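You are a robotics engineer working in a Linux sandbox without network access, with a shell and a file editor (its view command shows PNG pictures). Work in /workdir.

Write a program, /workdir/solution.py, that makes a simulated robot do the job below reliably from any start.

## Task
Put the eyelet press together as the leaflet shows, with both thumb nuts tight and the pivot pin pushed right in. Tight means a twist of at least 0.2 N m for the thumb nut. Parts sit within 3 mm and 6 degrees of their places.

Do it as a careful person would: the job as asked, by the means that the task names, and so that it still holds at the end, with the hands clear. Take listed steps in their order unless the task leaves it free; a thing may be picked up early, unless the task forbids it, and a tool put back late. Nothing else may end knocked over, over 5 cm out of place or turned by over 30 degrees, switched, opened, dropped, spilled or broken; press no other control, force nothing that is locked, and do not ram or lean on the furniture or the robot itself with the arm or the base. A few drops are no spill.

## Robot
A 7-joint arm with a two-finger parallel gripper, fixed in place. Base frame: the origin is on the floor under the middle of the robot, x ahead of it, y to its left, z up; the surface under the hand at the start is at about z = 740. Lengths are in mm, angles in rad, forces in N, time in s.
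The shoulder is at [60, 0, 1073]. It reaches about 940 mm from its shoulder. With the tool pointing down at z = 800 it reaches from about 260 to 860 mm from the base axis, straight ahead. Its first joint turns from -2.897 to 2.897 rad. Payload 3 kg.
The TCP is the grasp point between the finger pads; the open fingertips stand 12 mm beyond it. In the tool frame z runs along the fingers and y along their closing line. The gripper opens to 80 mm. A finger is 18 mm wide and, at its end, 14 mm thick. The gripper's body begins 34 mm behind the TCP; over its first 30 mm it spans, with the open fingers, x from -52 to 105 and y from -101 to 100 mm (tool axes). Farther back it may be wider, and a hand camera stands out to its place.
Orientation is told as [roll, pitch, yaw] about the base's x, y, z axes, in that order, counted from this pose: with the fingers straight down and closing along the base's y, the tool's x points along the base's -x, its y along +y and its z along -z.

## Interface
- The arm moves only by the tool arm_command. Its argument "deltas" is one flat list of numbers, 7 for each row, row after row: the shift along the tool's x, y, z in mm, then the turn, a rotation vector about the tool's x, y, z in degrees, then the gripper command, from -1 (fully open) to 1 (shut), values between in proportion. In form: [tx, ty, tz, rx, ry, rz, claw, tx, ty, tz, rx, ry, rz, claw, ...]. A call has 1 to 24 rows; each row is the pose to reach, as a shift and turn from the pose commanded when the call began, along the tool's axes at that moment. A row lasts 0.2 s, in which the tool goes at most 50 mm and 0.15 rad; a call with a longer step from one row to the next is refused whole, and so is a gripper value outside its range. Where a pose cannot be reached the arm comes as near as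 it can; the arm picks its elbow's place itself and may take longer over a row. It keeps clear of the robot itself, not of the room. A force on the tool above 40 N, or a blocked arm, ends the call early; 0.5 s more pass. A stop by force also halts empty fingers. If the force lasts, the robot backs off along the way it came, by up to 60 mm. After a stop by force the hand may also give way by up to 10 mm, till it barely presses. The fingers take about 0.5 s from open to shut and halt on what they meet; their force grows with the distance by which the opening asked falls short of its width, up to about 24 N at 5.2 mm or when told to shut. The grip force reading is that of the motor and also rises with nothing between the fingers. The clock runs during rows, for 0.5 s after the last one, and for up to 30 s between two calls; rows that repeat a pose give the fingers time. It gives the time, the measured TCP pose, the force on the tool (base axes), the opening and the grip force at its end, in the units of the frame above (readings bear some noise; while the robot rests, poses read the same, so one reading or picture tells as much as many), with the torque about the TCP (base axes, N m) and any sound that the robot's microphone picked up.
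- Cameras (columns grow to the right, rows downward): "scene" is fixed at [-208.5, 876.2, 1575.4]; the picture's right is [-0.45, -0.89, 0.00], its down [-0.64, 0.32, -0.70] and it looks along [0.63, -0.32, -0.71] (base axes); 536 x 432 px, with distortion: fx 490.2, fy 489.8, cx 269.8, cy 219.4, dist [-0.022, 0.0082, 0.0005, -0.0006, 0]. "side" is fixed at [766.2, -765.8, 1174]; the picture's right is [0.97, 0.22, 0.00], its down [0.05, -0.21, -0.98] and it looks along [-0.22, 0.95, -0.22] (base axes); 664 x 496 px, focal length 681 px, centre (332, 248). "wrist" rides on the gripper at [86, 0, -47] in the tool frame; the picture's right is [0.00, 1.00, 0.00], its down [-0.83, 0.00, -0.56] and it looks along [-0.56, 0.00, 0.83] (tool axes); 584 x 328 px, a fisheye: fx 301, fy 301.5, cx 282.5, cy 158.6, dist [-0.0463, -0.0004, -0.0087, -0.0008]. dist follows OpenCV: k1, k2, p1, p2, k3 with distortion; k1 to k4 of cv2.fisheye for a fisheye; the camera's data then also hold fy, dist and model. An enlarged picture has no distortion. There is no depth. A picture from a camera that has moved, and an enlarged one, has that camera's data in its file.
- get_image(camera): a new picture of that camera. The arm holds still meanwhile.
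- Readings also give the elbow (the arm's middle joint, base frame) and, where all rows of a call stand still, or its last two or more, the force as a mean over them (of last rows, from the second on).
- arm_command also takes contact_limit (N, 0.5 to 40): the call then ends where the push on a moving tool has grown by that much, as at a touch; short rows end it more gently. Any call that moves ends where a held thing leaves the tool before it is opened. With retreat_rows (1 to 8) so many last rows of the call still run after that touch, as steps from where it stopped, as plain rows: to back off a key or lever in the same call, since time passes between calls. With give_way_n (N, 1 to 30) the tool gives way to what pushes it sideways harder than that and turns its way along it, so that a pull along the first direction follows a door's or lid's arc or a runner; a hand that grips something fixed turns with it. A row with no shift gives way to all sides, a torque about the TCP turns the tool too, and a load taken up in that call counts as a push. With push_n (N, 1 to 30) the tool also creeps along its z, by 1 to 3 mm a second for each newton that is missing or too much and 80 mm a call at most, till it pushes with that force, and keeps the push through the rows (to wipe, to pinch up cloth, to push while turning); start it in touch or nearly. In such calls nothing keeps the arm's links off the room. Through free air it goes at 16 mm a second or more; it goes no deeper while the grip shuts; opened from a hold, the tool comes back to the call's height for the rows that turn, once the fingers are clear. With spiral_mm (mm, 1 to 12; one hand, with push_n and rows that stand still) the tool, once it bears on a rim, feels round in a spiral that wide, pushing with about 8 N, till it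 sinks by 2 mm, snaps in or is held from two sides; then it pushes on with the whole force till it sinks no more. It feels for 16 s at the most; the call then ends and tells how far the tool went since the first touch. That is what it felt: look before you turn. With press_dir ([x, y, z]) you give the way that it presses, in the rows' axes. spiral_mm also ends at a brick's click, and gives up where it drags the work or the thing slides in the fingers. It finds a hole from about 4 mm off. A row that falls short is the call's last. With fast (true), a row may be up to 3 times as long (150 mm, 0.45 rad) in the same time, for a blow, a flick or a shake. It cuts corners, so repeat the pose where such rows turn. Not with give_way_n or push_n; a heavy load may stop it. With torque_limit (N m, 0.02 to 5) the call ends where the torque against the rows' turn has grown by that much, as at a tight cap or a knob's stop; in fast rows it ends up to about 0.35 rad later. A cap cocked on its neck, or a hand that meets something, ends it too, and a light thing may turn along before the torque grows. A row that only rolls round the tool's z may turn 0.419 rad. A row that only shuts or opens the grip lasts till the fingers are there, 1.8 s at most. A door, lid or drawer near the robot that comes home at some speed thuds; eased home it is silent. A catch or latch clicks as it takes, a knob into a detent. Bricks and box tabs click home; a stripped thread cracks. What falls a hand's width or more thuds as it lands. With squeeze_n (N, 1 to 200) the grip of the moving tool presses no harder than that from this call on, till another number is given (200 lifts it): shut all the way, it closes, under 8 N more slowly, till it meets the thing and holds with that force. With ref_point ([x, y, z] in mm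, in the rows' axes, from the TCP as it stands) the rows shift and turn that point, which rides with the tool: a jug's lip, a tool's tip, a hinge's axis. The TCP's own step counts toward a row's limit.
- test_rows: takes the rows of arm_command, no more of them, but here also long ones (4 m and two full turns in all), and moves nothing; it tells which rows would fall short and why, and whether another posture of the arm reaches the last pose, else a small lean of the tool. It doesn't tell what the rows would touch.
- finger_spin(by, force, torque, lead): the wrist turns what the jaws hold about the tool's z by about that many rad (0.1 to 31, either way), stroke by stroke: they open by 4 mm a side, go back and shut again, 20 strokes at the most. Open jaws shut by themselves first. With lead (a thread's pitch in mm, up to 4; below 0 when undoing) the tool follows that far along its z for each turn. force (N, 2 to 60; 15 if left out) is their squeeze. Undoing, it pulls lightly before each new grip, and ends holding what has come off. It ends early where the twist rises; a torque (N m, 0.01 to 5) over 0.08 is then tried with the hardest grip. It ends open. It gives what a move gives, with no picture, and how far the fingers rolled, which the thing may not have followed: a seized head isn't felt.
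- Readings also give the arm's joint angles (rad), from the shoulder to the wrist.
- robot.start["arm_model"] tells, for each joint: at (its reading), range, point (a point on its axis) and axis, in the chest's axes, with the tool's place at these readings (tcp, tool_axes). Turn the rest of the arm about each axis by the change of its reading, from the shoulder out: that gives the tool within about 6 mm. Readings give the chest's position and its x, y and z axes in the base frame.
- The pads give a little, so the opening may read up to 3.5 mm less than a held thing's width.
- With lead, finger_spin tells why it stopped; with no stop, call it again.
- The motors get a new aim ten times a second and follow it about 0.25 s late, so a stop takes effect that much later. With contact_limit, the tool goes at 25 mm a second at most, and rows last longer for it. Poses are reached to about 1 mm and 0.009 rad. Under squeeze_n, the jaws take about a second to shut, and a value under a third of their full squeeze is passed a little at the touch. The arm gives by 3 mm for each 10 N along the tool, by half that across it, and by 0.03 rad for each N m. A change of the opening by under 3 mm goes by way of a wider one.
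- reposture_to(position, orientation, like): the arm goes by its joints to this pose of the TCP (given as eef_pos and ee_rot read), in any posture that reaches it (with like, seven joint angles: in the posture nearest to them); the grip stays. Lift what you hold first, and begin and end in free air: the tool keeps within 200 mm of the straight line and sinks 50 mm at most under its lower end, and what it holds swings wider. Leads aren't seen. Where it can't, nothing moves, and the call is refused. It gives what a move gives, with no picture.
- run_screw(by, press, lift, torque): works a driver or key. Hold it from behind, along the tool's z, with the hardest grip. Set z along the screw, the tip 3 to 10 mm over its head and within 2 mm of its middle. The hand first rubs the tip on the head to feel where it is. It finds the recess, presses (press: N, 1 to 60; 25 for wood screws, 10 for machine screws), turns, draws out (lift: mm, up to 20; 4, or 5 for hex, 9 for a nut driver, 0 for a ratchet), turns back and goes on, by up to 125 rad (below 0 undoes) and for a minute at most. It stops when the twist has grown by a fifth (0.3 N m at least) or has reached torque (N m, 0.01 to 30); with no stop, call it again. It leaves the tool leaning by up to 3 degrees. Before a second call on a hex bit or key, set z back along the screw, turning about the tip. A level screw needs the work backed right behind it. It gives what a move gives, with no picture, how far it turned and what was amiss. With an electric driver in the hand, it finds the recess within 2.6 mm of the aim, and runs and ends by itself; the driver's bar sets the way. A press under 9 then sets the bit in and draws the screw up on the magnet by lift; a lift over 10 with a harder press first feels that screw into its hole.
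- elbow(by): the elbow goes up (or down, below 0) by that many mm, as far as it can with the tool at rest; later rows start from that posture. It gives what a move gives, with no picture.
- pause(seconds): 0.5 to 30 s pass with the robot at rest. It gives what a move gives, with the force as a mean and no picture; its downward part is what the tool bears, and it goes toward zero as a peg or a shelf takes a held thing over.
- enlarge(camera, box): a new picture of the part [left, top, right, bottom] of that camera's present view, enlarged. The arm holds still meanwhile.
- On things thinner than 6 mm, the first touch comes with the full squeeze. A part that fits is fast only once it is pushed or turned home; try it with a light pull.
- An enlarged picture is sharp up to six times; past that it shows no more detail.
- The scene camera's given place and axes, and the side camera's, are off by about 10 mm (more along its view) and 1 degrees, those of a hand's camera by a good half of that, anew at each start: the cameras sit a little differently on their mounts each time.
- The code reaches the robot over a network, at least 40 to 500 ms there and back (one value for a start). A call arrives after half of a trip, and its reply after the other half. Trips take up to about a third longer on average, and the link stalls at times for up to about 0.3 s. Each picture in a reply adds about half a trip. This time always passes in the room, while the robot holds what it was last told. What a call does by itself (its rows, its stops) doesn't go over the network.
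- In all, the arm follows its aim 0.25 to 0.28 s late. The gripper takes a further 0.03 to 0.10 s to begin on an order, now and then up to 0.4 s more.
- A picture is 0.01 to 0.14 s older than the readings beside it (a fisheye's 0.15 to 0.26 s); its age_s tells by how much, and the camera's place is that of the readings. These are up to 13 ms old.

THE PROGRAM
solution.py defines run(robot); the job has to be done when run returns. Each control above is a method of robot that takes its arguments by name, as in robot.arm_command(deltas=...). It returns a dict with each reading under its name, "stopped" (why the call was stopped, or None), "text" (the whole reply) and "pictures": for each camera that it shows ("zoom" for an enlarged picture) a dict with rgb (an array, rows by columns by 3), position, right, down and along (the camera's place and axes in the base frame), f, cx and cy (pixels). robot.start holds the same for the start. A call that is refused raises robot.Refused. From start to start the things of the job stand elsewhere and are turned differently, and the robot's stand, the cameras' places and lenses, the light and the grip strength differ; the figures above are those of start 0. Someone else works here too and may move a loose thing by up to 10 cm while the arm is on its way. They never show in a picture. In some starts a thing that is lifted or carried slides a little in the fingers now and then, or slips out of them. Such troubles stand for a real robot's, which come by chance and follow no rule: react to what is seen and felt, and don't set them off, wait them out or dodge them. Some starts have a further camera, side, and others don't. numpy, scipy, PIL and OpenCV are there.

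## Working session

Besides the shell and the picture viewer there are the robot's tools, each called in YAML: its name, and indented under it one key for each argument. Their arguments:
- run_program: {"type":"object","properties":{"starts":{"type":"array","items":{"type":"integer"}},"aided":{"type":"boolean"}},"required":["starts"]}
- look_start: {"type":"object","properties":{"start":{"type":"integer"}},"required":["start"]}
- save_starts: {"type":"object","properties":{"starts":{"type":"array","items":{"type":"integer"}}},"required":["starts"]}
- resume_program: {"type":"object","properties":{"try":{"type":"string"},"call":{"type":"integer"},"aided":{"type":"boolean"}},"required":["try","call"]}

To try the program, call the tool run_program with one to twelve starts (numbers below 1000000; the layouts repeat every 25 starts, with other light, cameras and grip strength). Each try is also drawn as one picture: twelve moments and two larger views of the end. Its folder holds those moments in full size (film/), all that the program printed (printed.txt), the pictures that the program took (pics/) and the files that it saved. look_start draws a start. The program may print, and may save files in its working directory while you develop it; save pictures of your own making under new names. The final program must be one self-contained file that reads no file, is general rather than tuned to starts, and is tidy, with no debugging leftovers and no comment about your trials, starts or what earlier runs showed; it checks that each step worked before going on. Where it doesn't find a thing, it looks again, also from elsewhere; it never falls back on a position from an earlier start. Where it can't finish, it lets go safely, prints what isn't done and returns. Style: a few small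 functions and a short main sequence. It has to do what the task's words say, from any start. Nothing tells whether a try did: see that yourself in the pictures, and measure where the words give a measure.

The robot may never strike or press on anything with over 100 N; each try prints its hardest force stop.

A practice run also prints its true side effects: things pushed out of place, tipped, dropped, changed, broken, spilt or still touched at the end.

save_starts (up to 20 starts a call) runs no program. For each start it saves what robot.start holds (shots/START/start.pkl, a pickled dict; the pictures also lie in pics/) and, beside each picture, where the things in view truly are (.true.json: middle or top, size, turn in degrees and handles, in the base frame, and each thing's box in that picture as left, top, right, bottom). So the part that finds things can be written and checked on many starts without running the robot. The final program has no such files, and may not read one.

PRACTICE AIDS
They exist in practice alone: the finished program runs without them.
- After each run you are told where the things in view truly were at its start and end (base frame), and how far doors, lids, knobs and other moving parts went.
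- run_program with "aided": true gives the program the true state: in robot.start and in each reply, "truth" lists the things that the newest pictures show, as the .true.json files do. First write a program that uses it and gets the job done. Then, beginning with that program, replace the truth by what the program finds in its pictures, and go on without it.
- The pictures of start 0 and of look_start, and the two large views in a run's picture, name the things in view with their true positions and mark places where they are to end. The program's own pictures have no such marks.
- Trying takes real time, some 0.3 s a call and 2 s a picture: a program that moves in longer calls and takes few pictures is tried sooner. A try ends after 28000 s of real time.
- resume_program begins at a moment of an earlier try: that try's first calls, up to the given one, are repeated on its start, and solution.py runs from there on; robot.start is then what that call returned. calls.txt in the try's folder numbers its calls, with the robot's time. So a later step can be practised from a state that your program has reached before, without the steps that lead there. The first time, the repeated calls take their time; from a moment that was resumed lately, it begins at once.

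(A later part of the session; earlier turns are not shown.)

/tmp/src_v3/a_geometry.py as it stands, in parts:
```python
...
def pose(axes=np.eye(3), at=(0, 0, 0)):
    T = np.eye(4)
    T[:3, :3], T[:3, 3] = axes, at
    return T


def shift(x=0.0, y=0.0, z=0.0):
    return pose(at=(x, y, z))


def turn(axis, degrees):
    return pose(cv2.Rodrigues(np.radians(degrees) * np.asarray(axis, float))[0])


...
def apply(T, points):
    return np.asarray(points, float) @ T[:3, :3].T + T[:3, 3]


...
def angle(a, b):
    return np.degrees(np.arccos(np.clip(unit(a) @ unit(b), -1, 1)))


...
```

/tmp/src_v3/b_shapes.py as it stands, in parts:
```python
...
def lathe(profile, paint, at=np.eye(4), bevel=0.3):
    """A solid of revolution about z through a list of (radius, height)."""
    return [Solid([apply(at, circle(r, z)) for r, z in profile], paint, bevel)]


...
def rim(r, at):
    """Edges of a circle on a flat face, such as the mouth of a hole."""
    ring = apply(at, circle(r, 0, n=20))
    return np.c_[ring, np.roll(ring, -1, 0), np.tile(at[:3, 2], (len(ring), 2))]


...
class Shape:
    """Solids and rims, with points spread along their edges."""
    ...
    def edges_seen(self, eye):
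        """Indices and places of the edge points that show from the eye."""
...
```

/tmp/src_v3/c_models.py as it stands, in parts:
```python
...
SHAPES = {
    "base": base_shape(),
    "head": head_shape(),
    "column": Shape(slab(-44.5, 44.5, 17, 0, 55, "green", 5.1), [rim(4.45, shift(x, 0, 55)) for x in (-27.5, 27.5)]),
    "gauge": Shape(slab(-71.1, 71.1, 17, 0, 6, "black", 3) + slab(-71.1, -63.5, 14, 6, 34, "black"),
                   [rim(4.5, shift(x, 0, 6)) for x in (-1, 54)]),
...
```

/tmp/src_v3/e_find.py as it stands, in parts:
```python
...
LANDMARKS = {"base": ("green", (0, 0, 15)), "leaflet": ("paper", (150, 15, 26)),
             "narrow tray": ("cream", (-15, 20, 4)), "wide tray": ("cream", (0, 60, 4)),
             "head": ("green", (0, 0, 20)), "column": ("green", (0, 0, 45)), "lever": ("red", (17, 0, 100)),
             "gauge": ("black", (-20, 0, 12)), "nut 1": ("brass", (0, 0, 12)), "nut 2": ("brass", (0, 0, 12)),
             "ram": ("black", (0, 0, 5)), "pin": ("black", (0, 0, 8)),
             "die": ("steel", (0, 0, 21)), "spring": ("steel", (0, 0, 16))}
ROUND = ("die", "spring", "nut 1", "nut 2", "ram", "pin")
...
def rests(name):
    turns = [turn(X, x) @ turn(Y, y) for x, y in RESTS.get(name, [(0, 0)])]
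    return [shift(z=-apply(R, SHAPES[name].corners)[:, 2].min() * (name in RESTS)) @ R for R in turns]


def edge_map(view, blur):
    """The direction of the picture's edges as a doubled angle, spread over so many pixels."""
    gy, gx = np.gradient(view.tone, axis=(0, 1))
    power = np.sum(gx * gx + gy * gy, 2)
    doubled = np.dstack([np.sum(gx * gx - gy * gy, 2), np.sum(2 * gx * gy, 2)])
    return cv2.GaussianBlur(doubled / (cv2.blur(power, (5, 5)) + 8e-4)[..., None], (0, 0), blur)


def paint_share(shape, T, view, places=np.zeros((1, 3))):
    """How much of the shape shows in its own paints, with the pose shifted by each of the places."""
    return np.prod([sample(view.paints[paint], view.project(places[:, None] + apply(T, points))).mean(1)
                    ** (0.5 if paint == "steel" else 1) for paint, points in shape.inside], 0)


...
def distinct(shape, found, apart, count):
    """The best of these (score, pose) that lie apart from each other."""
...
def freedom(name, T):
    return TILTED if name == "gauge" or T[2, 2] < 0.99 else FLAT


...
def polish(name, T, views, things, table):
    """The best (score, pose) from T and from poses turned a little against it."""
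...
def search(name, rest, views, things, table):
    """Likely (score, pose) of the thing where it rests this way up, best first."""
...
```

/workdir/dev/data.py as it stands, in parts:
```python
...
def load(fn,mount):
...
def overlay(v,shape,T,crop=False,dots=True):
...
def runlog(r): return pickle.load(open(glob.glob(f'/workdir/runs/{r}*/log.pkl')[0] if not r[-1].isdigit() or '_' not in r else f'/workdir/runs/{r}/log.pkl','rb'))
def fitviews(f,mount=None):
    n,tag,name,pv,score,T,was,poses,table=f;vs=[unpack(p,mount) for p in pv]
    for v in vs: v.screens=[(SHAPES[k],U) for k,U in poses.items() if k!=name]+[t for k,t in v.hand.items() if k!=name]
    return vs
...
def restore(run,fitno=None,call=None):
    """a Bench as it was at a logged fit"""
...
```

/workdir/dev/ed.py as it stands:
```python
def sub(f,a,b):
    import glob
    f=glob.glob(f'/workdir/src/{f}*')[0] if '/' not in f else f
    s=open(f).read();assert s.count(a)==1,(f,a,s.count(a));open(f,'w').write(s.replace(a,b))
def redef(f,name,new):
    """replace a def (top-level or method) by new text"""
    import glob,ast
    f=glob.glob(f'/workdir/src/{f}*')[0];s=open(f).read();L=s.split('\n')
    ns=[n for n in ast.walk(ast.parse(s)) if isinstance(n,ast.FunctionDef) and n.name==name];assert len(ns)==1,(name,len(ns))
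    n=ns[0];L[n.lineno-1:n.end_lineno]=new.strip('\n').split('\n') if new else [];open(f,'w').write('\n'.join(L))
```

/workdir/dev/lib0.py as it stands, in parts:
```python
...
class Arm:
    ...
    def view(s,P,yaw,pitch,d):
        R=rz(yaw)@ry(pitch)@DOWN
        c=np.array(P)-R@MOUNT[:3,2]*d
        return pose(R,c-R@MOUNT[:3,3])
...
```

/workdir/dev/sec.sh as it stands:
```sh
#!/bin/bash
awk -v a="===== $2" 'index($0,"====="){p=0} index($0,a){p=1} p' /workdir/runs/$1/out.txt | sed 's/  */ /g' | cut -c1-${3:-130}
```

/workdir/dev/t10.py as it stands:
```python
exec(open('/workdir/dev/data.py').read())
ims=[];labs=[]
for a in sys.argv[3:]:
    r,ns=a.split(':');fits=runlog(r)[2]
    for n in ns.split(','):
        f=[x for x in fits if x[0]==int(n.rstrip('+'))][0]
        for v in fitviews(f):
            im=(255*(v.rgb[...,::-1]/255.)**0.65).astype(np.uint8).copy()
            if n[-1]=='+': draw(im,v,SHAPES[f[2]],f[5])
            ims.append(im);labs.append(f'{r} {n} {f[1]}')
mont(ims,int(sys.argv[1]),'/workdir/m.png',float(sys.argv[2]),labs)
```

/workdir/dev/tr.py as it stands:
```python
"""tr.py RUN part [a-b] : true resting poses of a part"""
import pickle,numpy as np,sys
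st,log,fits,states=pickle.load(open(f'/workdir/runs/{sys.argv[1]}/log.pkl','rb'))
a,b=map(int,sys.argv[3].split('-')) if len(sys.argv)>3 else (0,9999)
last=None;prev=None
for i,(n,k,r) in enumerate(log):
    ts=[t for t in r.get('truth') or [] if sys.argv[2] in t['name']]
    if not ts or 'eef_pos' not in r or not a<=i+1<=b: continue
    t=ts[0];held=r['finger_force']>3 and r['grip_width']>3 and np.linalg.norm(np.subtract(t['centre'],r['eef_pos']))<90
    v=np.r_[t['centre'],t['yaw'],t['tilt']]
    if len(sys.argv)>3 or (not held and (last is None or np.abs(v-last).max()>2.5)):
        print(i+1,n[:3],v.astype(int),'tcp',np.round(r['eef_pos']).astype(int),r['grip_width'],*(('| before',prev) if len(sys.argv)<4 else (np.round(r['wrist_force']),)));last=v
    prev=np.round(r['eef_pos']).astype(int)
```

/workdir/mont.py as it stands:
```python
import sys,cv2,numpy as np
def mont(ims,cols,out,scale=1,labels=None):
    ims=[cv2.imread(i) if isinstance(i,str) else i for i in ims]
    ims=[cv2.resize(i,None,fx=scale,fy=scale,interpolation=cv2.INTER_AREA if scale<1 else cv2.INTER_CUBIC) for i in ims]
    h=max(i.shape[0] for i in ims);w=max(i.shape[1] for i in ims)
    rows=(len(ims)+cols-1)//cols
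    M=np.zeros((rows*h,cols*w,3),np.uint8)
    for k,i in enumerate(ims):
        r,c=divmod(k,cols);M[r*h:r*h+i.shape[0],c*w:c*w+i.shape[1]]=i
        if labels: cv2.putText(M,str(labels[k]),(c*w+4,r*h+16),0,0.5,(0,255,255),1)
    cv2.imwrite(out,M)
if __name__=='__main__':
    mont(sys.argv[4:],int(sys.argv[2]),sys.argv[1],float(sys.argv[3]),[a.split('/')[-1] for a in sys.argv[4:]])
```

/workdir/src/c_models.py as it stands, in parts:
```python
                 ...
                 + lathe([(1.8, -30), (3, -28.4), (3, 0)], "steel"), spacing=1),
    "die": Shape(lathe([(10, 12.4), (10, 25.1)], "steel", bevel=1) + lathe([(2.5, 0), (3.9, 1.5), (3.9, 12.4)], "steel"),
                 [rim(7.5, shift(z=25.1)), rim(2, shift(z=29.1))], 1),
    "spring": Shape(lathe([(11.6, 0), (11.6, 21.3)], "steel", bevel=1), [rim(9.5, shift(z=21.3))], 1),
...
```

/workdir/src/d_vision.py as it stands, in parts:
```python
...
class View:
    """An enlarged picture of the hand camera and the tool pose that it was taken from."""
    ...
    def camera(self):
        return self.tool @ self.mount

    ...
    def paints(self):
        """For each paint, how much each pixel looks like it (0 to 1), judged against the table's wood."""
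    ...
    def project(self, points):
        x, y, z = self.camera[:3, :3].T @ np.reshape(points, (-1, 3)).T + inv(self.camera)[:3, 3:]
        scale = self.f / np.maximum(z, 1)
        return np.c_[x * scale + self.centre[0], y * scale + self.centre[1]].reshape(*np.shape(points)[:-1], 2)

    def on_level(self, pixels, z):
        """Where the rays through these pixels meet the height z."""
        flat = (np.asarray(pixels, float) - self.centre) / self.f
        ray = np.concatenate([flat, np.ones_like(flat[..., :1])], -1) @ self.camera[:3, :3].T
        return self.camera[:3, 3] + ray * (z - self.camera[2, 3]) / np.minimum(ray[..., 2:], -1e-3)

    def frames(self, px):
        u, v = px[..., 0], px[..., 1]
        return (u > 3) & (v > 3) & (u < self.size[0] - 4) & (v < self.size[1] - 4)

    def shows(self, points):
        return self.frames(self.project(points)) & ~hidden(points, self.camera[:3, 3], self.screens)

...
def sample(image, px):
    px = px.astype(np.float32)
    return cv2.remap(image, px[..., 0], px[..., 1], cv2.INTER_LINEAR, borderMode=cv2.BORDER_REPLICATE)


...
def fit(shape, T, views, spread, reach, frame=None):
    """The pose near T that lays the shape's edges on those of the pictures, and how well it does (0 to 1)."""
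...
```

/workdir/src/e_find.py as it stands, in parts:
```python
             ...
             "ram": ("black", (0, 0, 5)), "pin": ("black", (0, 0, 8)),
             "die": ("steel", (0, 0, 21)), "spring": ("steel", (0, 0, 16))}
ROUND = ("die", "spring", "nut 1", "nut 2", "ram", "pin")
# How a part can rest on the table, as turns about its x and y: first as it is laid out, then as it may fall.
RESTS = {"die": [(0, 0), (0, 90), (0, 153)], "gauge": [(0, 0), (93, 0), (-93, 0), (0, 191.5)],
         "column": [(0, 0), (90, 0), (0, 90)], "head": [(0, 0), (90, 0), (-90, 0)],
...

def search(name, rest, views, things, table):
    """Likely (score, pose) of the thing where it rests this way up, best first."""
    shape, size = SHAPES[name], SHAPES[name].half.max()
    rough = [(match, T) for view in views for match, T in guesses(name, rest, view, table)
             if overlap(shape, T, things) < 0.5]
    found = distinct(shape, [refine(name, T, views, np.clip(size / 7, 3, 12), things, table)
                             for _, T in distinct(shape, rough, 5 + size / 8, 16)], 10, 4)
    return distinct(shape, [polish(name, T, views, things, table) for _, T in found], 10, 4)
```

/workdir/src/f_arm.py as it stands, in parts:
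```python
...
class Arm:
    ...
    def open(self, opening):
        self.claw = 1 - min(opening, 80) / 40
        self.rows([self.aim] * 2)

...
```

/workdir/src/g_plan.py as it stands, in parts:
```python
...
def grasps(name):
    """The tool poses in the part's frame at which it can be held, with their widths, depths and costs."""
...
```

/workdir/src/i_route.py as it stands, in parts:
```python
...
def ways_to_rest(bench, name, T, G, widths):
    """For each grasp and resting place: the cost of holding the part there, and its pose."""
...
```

View /workdir/m.png

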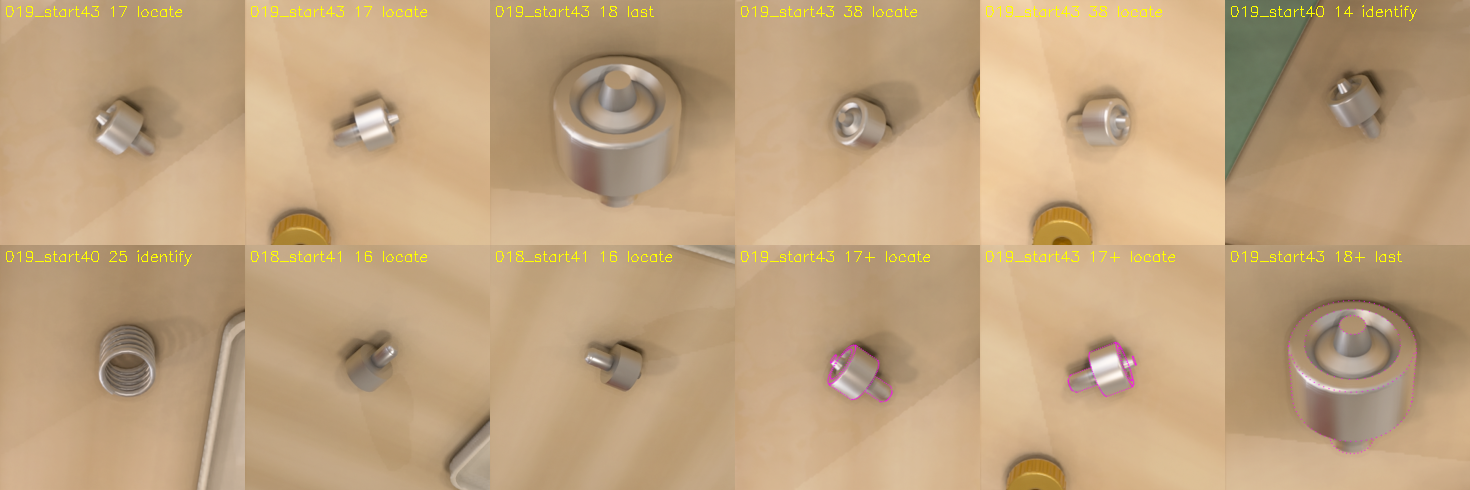

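```bash
cd /workdir && export OMP_NUM_THREADS=1; bash dev/sec.sh 019_start66 die 130 | awk '$1>=42 && $1<=80' | grep -v search | head -22; python dev/tr.py 019_start66 die 62-68; bash dev/sec.sh 019_start35 ram | grep plan; bash dev/sec.sh 019_start36 ram | grep plan; python dev/t10.py 4 0.55 019_start35:67+,69+ 019_start36:65+ 019_start66:13+
```

```text
43 110s [7] locate die score 0.43 moved [ 0.66 0.23 -0.06] [0. 0. 0.49]
43 110s plan die seat cost 3.33 0.36 1.02 slant (0, 0) at [ 1.03 0. 26.82] z [-0.34 0. -0.94] x [-0.94 0. 0.34]
46 122s [8] last die score 0.39 moved [-0.73 -0.16 0. ] [ 0. -0. -1.27]
50 132s down [ 0.35 -0.56 1.66]
52 136s lifted 20 18.7 45.2
55 141s [9] press base score 0.56 moved [-0. 0.25 0.02] [ 0.01 -0.01 -0.06]
56 141s [10] hold die score 0.49 moved [-0.12 -0.04 -0.54] [-0.01 -0.01 -0.02]
60 153s [11] press base score 0.44 moved [-0.3 -1.13 0.01] [-0. 0. 0.09]
61 153s [12] hold die score 0.5 moved [ 0.07 -0.01 -0.04] [ 0.01 -0. 0. ]
66 162s sink [-0.15 0.55 3.73] [ 0.14 0.71 -0.6 ] 0.19
67 164s sink [-0.49 1.08 2.64] [-0.42 -1.13 2.7 ] 0.15
68 165s sink [-0.49 1.08 2.64] [-0.85 -0.57 4.3 ] 0.15
69 165s [13] hold die score 0.53 moved [ 0.11 0. -0.06] [-0. 0.01 -0. ]
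72 170s sink [0.04 0.56 2.89] [-0.71 -0. 3.1 ] 0.14
73 172s sink [0.04 0.56 2.89] [-0.85 -0.28 3.3 ] 0.14
74 172s [14] hold die score 0.53 moved [ 0.09 0. -0.04] [-0. 0.01 -0. ]
77 177s sink [0.15 0.39 3.26] [-0.64 -0.78 3.8 ] 0.27
80 182s sink [0.1 0.78 3.16] [ 0. -1.27 5. ] 0.05
62 arm [509 547 789 -56   0] tcp [509 547 799] 18.7 [-0. -1.  0.]
63 arm [510 547 789 -56   0] tcp [510 547 799] 18.7 [ 1.  0. -1.]
64 arm [510 547 790 -56   0] tcp [510 547 800] 18.7 [-1.  0. -2.]
65 arm [510 547 790 -56   0] tcp [510 547 800] 18.7 [ 0. -0. -1.]
66 arm [511 547 779 -56   0] tcp [511 547 790] 18.7 [ 1.  0. -1.]
67 arm [511 548 778 -56   0] tcp [511 548 788] 18.7 [-1. -0.  3.]
68 arm [511 548 778 -56   0] tcp [511 548 788] 18.7 [-1.  0.  4.]
505 1019s plan ram seat cost 4.01 0.07 8.39 slant (0, 0) at [-11. 0. 10.] z [1. 0. 0.] x [ 0. 0. -1.]
553 1145s plan ram seat cost 3.58 0.32 9.84 slant (0, 0) at [ 9. 0. 10.] z [-1. 0. -0.] x [-0. 0. 1.]
482 965s plan ram seat cost 3.34 0.58 7.68 slant (0, 0) at [-7. 0. 10.] z [1. 0. 0.] x [ 0. 0. -1.]
533 1085s plan ram seat cost 3.97 1.99 5.22 slant (0, 0) at [-8.46 0. 13.08] z [ 0.94 0. -0.34] x [-0.34 0. -0.94]
```

View /workdir/m.png

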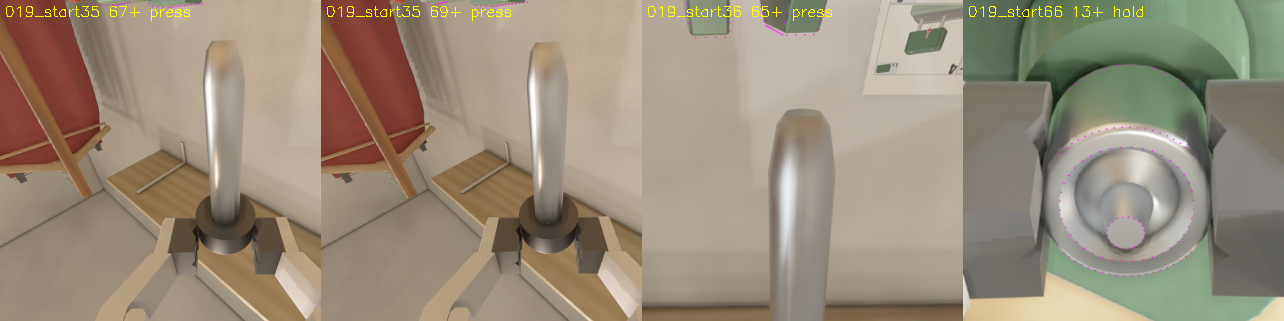

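```bash
cd /workdir && export OMP_NUM_THREADS=1; bash dev/sec.sh 019_start26 column 150 | awk '$1>=160 && $1<=200' | grep -v search | head -22; python - <<'E'
exec(open('dev/data.py').read())
st,log,fits,states=runlog('019_start26')
for i in range(184,190): print(log[i][0],log[i][2].get('eef_pos'),log[i][2].get('joint angles'),[l for l in log[i][2]['text'].split('\n') if 'reach' in l])
E
bash dev/sec.sh 019_start63 gauge 150 | awk '$1>=88 && $1<=196' | grep -v -e 'search [^g]' -e 'identify [^g]'; python dev/t10.py 6 0.42 019_start63:24+,35+ 019_start25:33+
```

```text
160 372s [29] locate column score 0.13 moved [-2.7 0.01 -0.01] [ 0. -0. 3.36]
166 390s [30] identify column score 0.5 at [631.36 532.5 767.2 ]
166 390s [31] identify column score 0.5 at [631.36 532.5 767.2 ]
170 395s [32] locate column score 0.55 moved [ 0.16 -0.29 -0.03] [ 0. -0. -0.36]
170 395s plan column seat cost 5.59 1.61 1.4 slant (0, 0) at [37.5 0. 49.6] z [-0.5 0. -0.87] x [ 0.87 -0. -0.5 ]
173 407s [33] last column score 0.62 moved [-0.11 0. -0.03] [-0. -0. 0.13]
178 417s down [-0.02 0.69 -0.57]
180 422s lifted 34 33.9 33.0
184 435s [34] press base score 0.53 moved [ 0.33 -0.26 0.02] [ 0. 0.02 -0.03]
185 435s [35] hold column score 0.41 moved [-0.3 0. -0.59] [ 0.01 -0.18 -0. ]
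188 443s [36] press base score 0.53 moved [ 0.13 0.52 -0. ] [-0. -0. 0.]
189 443s [37] hold column score 0.41 moved [ 0.11 0. -0.04] [ 0.01 -0.01 -0. ]
190 445s TROUBLE column something is in the way
196 460s [38] hold column score 0.42 moved [ 0.3 -0.01 0.17] [ 0.07 0.11 -0.09]
199 466s set down [-0.65 -0.19 1.92]
enlarge None None []
arm_command [625.1, 432.7, 947.4] [0.513, 0.721, 0.024, 1.344, 0.515, 1.264, -2.025] []
arm_command [625.0, 433.3, 922.3] [0.511, 0.752, 0.031, 1.354, 0.517, 1.223, -2.042] []
enlarge None None []
enlarge None None []
arm_command [625.3, 433.4, 919.3] [0.51, 0.759, 0.035, 1.353, 0.515, 1.22, -2.042] []
88 198s TROUBLE gauge it is not in the fingers
93 206s [17] locate gauge score 0.02 moved [-1. 4.97 -4.71] [ 8.79 -7.11 2.68]
97 215s search gauge [(0.24, 893, -76, 758), (0.23, 846, -128, 757), (0.23, 930, 35, 760), (0.23, 834, -147, 757), (0.22, 394, 654, 787), (0.22, 825, 
100 225s [18] identify gauge score 0.1 at [ 872.7 -100.19 752.67]
102 226s [19] identify gauge score 0.11 at [ 858.61 -137.42 756.74]
104 231s [20] identify gauge score 0.01 at [920.49 19.63 757.48]
106 235s [21] identify gauge score 0.06 at [ 845.38 -158.75 757.02]
109 241s [22] identify gauge score 0.19 at [401.17 651.17 769.16]
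112 246s [23] identify gauge score 0.11 at [ 840.44 -151.52 753.62]
117 255s [24] locate gauge score 0.18 moved [0.18 4.65 2.47] [ -0.93 -10.01 1.88]
132 288s search gauge [(0.23, 375, 670, 758), (0.2, 370, 645, 760), (0.18, 400, 827, 761), (0.18, 390, 657, 795), (0.17, 381, 667, 758), (0.16, 845, -
134 308s [28] identify gauge score 0.45 at [392.54 662.66 762.68]
136 313s [30] survey {'base': [512, 481, 801], 'die': [560, 526, 775], 'leaflet': [436, 903, 871], 'narrow tray': [669, 338, 761], 'wide tray': [284, 
140 334s [31] locate gauge score 0.53 moved [-0.76 0.61 1.01] [-0.49 -0.2 -0.25]
140 334s plan gauge table cost 6.92 2.78 31.06 slant (-10, 0) at [-67.3 -12.8 21.74] z [0. 0.98 0.17] x [ 0. 0.17 -0.98]
143 359s [32] last gauge score 0.45 moved [ 0.01 -0.31 1. ] [0.26 0.05 0.2 ]
148 369s down [-0.39 -0.36 -0.22]
150 373s lifted 7.6 7.5 35.1
156 389s [33] hold gauge score 0.42 moved [-0.33 0.07 0.33] [-0.23 -0.08 -0.08]
160 395s set down [-0.18 -3.24 -0.53]
168 407s [34] locate gauge score 0.5 moved [ 3.62 0.03 -7.05] [-1.1 3.71 -0.36]
168 407s plan gauge table cost 6.68 0.09 30.44 slant (0, 0) at [-67.3 -7. 24. ] z [0. 1. 0.] x [ 0. -0. 1.]
172 432s [35] last gauge score 0.25 moved [-0. 0.67 -1.5 ] [ 0.43 1.29 -0.43]
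176 440s down [ 0.84 -0.03 -0.81]
178 445s lifted 7.6 7.3 34.4
183 457s [36] hold gauge score 0.23 moved [2.89 0.23 9.81] [-0.58 8.23 -0.48]
188 464s set down [ 0.31 -2.82 1.42]
196 478s [37] locate gauge score 0.46 moved [-0.52 0.41 -3.01] [-3.33 0.77 -0.8 ]
196 478s plan gauge table cost 6.68 0.05 30.93 slant (0, 0) at [-67.3 -7. 24. ] z [0. 1. 0.] x [ 0. 0. -1.]
```

View /workdir/m.png

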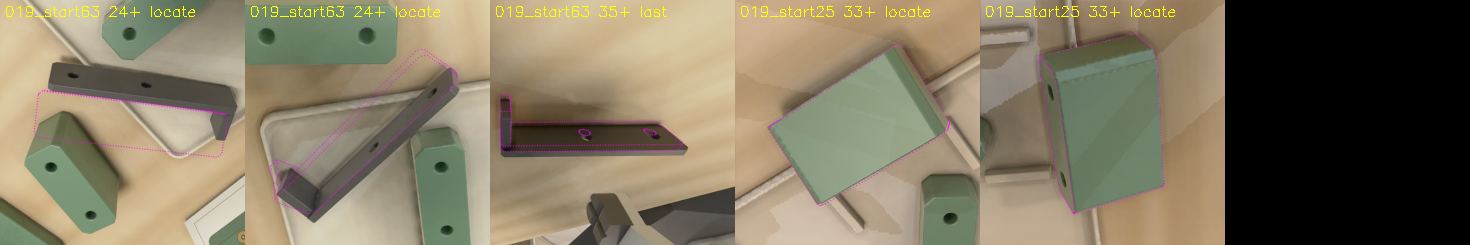

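```bash
cd /workdir && export OMP_NUM_THREADS=1; python - <<'E'
exec(open('dev/data.py').read())
st,log,fits,states=runlog('019_start26')
print(log[186][2]['wrist_force'],log[189][2]['wrist_force'],log[189][2]['stopped']);print(log[189][2]['text'][-600:-200])
for f in glob.glob('runs/01[89]*/log.pkl'):
    st,log,fits,states=pickle.load(open(f,'rb'))
    for i,(n,k,r) in enumerate(log):
        if k.get('contact_limit')==5 and r.get('stopped'): print(f[5:-8],i+1,r['wrist_force'],r['eef_pos'],r['grip_width'],len(k['deltas'])//7)
b=restore('019_start63',34,168);b.tried=[]
G,w,d,c=grasps('gauge')
res,pl=ways_to_rest(b,'gauge',b.poses['gauge'],G,w)
res=res.reshape(len(G),2,4,8).min((1,3))
for i in range(4): print([round(float((c+res[:,i]+res[:,j]).min()),1) for j in range(4)])
E
```

```text
[0.3, 0.1, -3.7] [-1.1, 0.2, -4.2] stopped in row 3: the force on the tool changed by as much as was asked; the commanded pose now lies on the row's line, as far along as the tool got
time_s: 444.8
eef_pos: [625.3, 433.4, 919.3]
ee_rot: [0.005, -0.522, 2.351]
wrist_force: [-1.1, 0.2, -4.2]
wrist_torque: [-0.11, -0.09, -0.01]
grip_width: 33.9
finger_force: 33.3
joint angles: [0.51, 0.759, 0.035, 1.353, 0.515, 1.22, -2.042]
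elbow: [302.0, 139.9, 1246.2]
joints allow a turn about the tool's z of: [4.189, -2.094]
chest position: [0.1, 0.2, 1072.9]
chest axes: [[1.0, 
019_start40 344 [-0.5, -0.7, 0.0] [527.4, 460.3, 837.9] 0.1 19
019_start40 652 [0.1, 0.2, -0.6] [565.7, 83.4, 773.7] 18.8 6
019_start40 658 [-0.9, -0.6, 1.0] [566.1, 83.4, 773.2] 18.8 6
019_start40 664 [-0.9, 0.4, 0.1] [565.5, 82.4, 773.3] 18.8 6
019_start40 670 [-0.1, 0.1, -0.2] [565.5, 82.1, 773.3] 18.8 6
019_start40 676 [0.7, 0.4, -1.3] [566.8, 82.7, 774.8] 18.9 7
019_start40 682 [0.4, 0.5, 2.2] [566.6, 83.0, 775.8] 18.9 7
019_start40 688 [0.2, -0.2, -0.4] [566.1, 82.9, 775.9] 18.9 7
019_start40 694 [-3.8, -0.1, 4.3] [567.1, 82.9, 775.9] 18.9 7
019_start40 700 [0.1, -0.2, 0.0] [566.9, 81.9, 775.9] 18.9 7
019_start40 706 [-0.4, 0.1, -2.1] [567.3, 82.3, 776.0] 18.9 7
019_start40 712 [-1.5, 0.3, 1.5] [566.8, 82.2, 775.9] 18.9 7
019_start40 718 [0.2, 0.3, 1.3] [567.4, 83.0, 775.9] 18.9 7
019_start25 183 [-0.8, -0.7, 1.5] [187.4, 629.1, 798.8] 67.4 15
019_start25 263 [0.0, -0.2, 1.6] [237.7, 576.3, 797.2] 66.9 15
019_start26 190 [-1.1, 0.2, -4.2] [625.3, 433.4, 919.3] 33.9 3
[3.8, 16.4, 16.4, inf]
[16.4, 6.8, inf, inf]
[16.4, inf, 6.8, inf]
[inf, inf, inf, 2.2]
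```

```bash
cd /workdir && export OMP_NUM_THREADS=1; cp -r src /tmp/src_v4; python - <<'E'
exec(open('dev/ed.py').read())
sub('c_','''    "die": Shape(lathe([(10, 12.4), (10, 25.1)], "steel", bevel=1) + lathe([(2.5, 0), (3.9, 1.5), (3.9, 12.4)], "steel"),
                 [rim(7.5, shift(z=25.1)), rim(2, shift(z=29.1))], 1),''','''    "die": Shape(lathe([(10, 12.4), (10, 25.1)], "steel", bevel=1) + lathe([(2.5, 0), (3.9, 1.5), (3.9, 12.4)], "steel")
                 + lathe([(2.8, 25.1), (2, 29.1)], "steel", bevel=0), [rim(7.5, shift(z=25.1))], 1),''')
E
cat > dev/t18.py <<'E'
exec(open('/workdir/dev/data.py').read())
def small(v,s):
    n=int(v.rgb.shape[0]*s);s=n/v.rgb.shape[0]
    w=View(dict(rgb=cv2.resize(v.rgb,(n,n),interpolation=cv2.INTER_AREA),f=v.f*s,cx=(v.centre[0]+.5)*s,cy=(v.centre[1]+.5)*s),v.tool,v.mount,v.opening,v.wide);w.screens=v.screens;return w
for r,n in [('019_start43',17),('018_start41',16),('019_start40',25),('019_start40',46),('019_start40',28),('019_start66',7),('019_start43',8)]:
    f=runlog(r)[2][n];vs=fitviews(f);out=[]
    for s in (1,.75,.57,.4):
        ws=[small(v,s) for v in vs];out.append(fit(SHAPES['die'],f[5],ws,freedom('die',f[5]),3)[1])
    T=shift(*f[5][:2,3],f[8])
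    print(r,n,f[1],vs[0].rgb.shape,vs[0].f,np.array(out),'as spring',np.array([polish('spring',T,[small(v,s) for v in vs],[],f[8])[0] for s in (1,.57)]))
E
python dev/t18.py
```

```text
019_start43 17 locate (584, 584, 3) 2178.6 [0.29 0.3  0.29 0.29] as spring [0.03 0.04]
018_start41 16 locate (584, 584, 3) 2178.6 [0.38 0.39 0.4  0.39] as spring [0.07 0.08]
019_start40 25 identify (584, 584, 3) 2178.6 [0.27 0.26 0.24 0.23] as spring [0.43 0.45]
019_start40 46 locate (584, 584, 3) 2178.6 [0.25 0.23 0.22 0.23] as spring [0.48 0.45]
019_start40 28 identify (584, 584, 3) 2178.6 [0.17 0.2  0.21 0.2 ] as spring [0.12 0.15]
019_start66 7 locate (584, 584, 3) 2178.6 [0.45 0.46 0.46 0.41] as spring [0.2  0.23]
019_start43 8 locate (584, 584, 3) 2178.6 [0.46 0.49 0.51 0.46] as spring [0.18 0.2 ]
```

```bash
cd /workdir && export OMP_NUM_THREADS=1; python - <<'E'
exec(open('dev/ed.py').read())
sub('e_','''             "die": ("steel", (0, 0, 21)), "spring": ("steel", (0, 0, 16))}''','''             "spring": ("steel", (0, 0, 16)), "die": ("steel", (0, 0, 21))}''')
sub('e_','''RESTS = {"die": [(0, 0), (0, 90), (0, 153)], "gauge": [(0, 0), (93, 0), (-93, 0), (0, 191.5)],''',
'''RESTS = {"die": [(0, 0), (0, 90), (0, 61), (0, 153)], "gauge": [(0, 0), (96, 0), (-96, 0), (0, 191.5), (0, -90)],''')
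redef('e_','guesses','''
def guesses(name, rest, view, table, spot):
    """(Score, pose) where the outline of the thing at rest suits the picture: near the spot, or else where its paint is."""
    shape, (paint, mark), found = SHAPES[name], LANDMARKS[name], []
    step = int(np.clip(shape.half.max() / 11, 2, 9))
    if spot is None:
        pixels = step * np.argwhere(cv2.blur(view.paints[paint], (step ** 2,) * 2)[::step, ::step] > 0.3)[:, ::-1]
        places = view.on_level(pixels, table + 2 + apply(rest, mark)[2])
        places = places[view.shows(places) & (norm(places[:, :2], axis=1) < 1030)].astype(np.float32)
        edges, eye = edge_map(view, 0.6 * step), 400 * Z
    else:
        mark, edges, eye = shape.middle, edge_map(view, 5), view.camera[:3, 3] - spot
        pixels = view.project(spot) + list(product(range(-112, 113, 8), repeat=2))
        places = view.on_level(pixels, table + 2 + apply(rest, mark)[2])
    for yaw in range(0, 360, 360 if name in ROUND and abs(rest[2, 2]) > 0.99 else 6) if len(places) else ():
        T = pose((turn(Z, yaw) @ rest)[:3, :3]) @ shift(*np.negative(mark))
        if yaw == 0 or spot is not None:
            i, outline = shape.edges_seen(apply(inv(T), eye))
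            i, outline = i[::len(i) // 70 + 1], outline[::len(i) // 70 + 1]
        share = paint_share(shape, T, view, places) if spot is None else np.ones(len(places))
        best = np.flatnonzero(share >= 0.5 * share.max())
        along = shape.along[i] @ T[:3, :3].T @ view.camera[:3, :2]
        doubled = 2 * np.arctan2(along[:, 1], along[:, 0])
        px = view.project(places[best, None] + apply(T, outline))
        met = -np.sum(sample(edges, px) * np.c_[np.cos(doubled), np.sin(doubled)], 2) * view.frames(px)
        match = share[best] * met.sum(1) / (view.frames(px).sum(1) + len(i))
        found += [(match[k], shift(*places[best[k]]) @ T) for k in np.argsort(-match)[:1000 // step ** 2]]
    return distinct(shape, found, 3 * step, 12)
''')
sub('e_','def search(name, rest, views, things, table):','def search(name, rest, views, things, table, spot=None):')
sub('e_','in guesses(name, rest, view, table)','in guesses(name, rest, view, table, spot)')
E
cat > dev/t19.py <<'E'
exec(open('/workdir/dev/data.py').read())
ims=[];labs=[]
for a in sys.argv[1:]:
  r,ns=a.split(':');fits=runlog(r)[2]
  for n in ns.split(','):
    f=fits[int(n)];v=fitviews(f)[0];name=f[2];sh=SHAPES[name];t0=time.time()
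    spot=v.on_level(v.size/2,f[8]+sh.half.min());things=[(SHAPES[k],U) for k,U in f[7].items() if k!=name]
    res=[(search(name,rest,[v],things,f[8],spot) or [(0,np.eye(4))])[0] for rest in rests(name)]
    s,T=max(res,key=lambda x:x[0])
    print(r,n,name,'was',round(f[4],2),np.array([x[0] for x in res]),apply(T,sh.middle),round(angle(T[:3,2],Z)),round(time.time()-t0,1))
    ims.append(overlay(v,sh,T));labs.append(f'{n} {s:.2f}')
mont(ims,6,'/workdir/m.png',0.4,labs)
E
python dev/t19.py 019_start40:13,14,15,27,28 019_start43:11,20,31,23 019_start63:18,22,28
```

```text
019_start40 13 die was 0.09 [0.11 0.09 0.13 0.08] [740.22 249.98 751.75] 55 4.3
019_start40 14 die was 0.05 [0.12 0.4  0.24 0.21] [629.19 440.7  748.93] 91 4.1
019_start40 15 die was 0.01 [0.1  0.09 0.13 0.07] [450.29 523.93 751.65] 60 4.1
019_start40 27 die was 0.1 [0.14 0.24 0.19 0.19] [628.75 440.07 750.42] 90 4.1
019_start40 28 die was 0.15 [0.17 0.05 0.13 0.07] [683.99 320.52 758.54] 0 4.4
019_start43 11 die was 0.27 [0.11 0.29 0.14 0.18] [545.49 148.73 748.97] 92 4.0
019_start43 20 die was 0.19 [0.14 0.17 0.49 0.24] [558.07 146.38 749.65] 61 4.4
019_start43 31 die was 0.12 [0.14 0.19 0.49 0.24] [557.43 146.47 749.75] 61 3.9
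019_start43 23 die was 0.01 [0.04 0.06 0.18 0.08] [ 673.88 -319.79  751.36] 60 3.9
019_start63 18 gauge was 0.1 [0.18 0.18 0.22 0.23 0.17] [ 859.34 -110.59  767.61] 169 6.0
019_start63 22 gauge was 0.19 [0.17 0.32 0.46 0.23 0.2 ] [392.03 663.17 763.22] 96 7.0
019_start63 28 gauge was 0.45 [0.2  0.33 0.46 0.24 0.11] [392.18 662.72 763.4 ] 96 6.6
```

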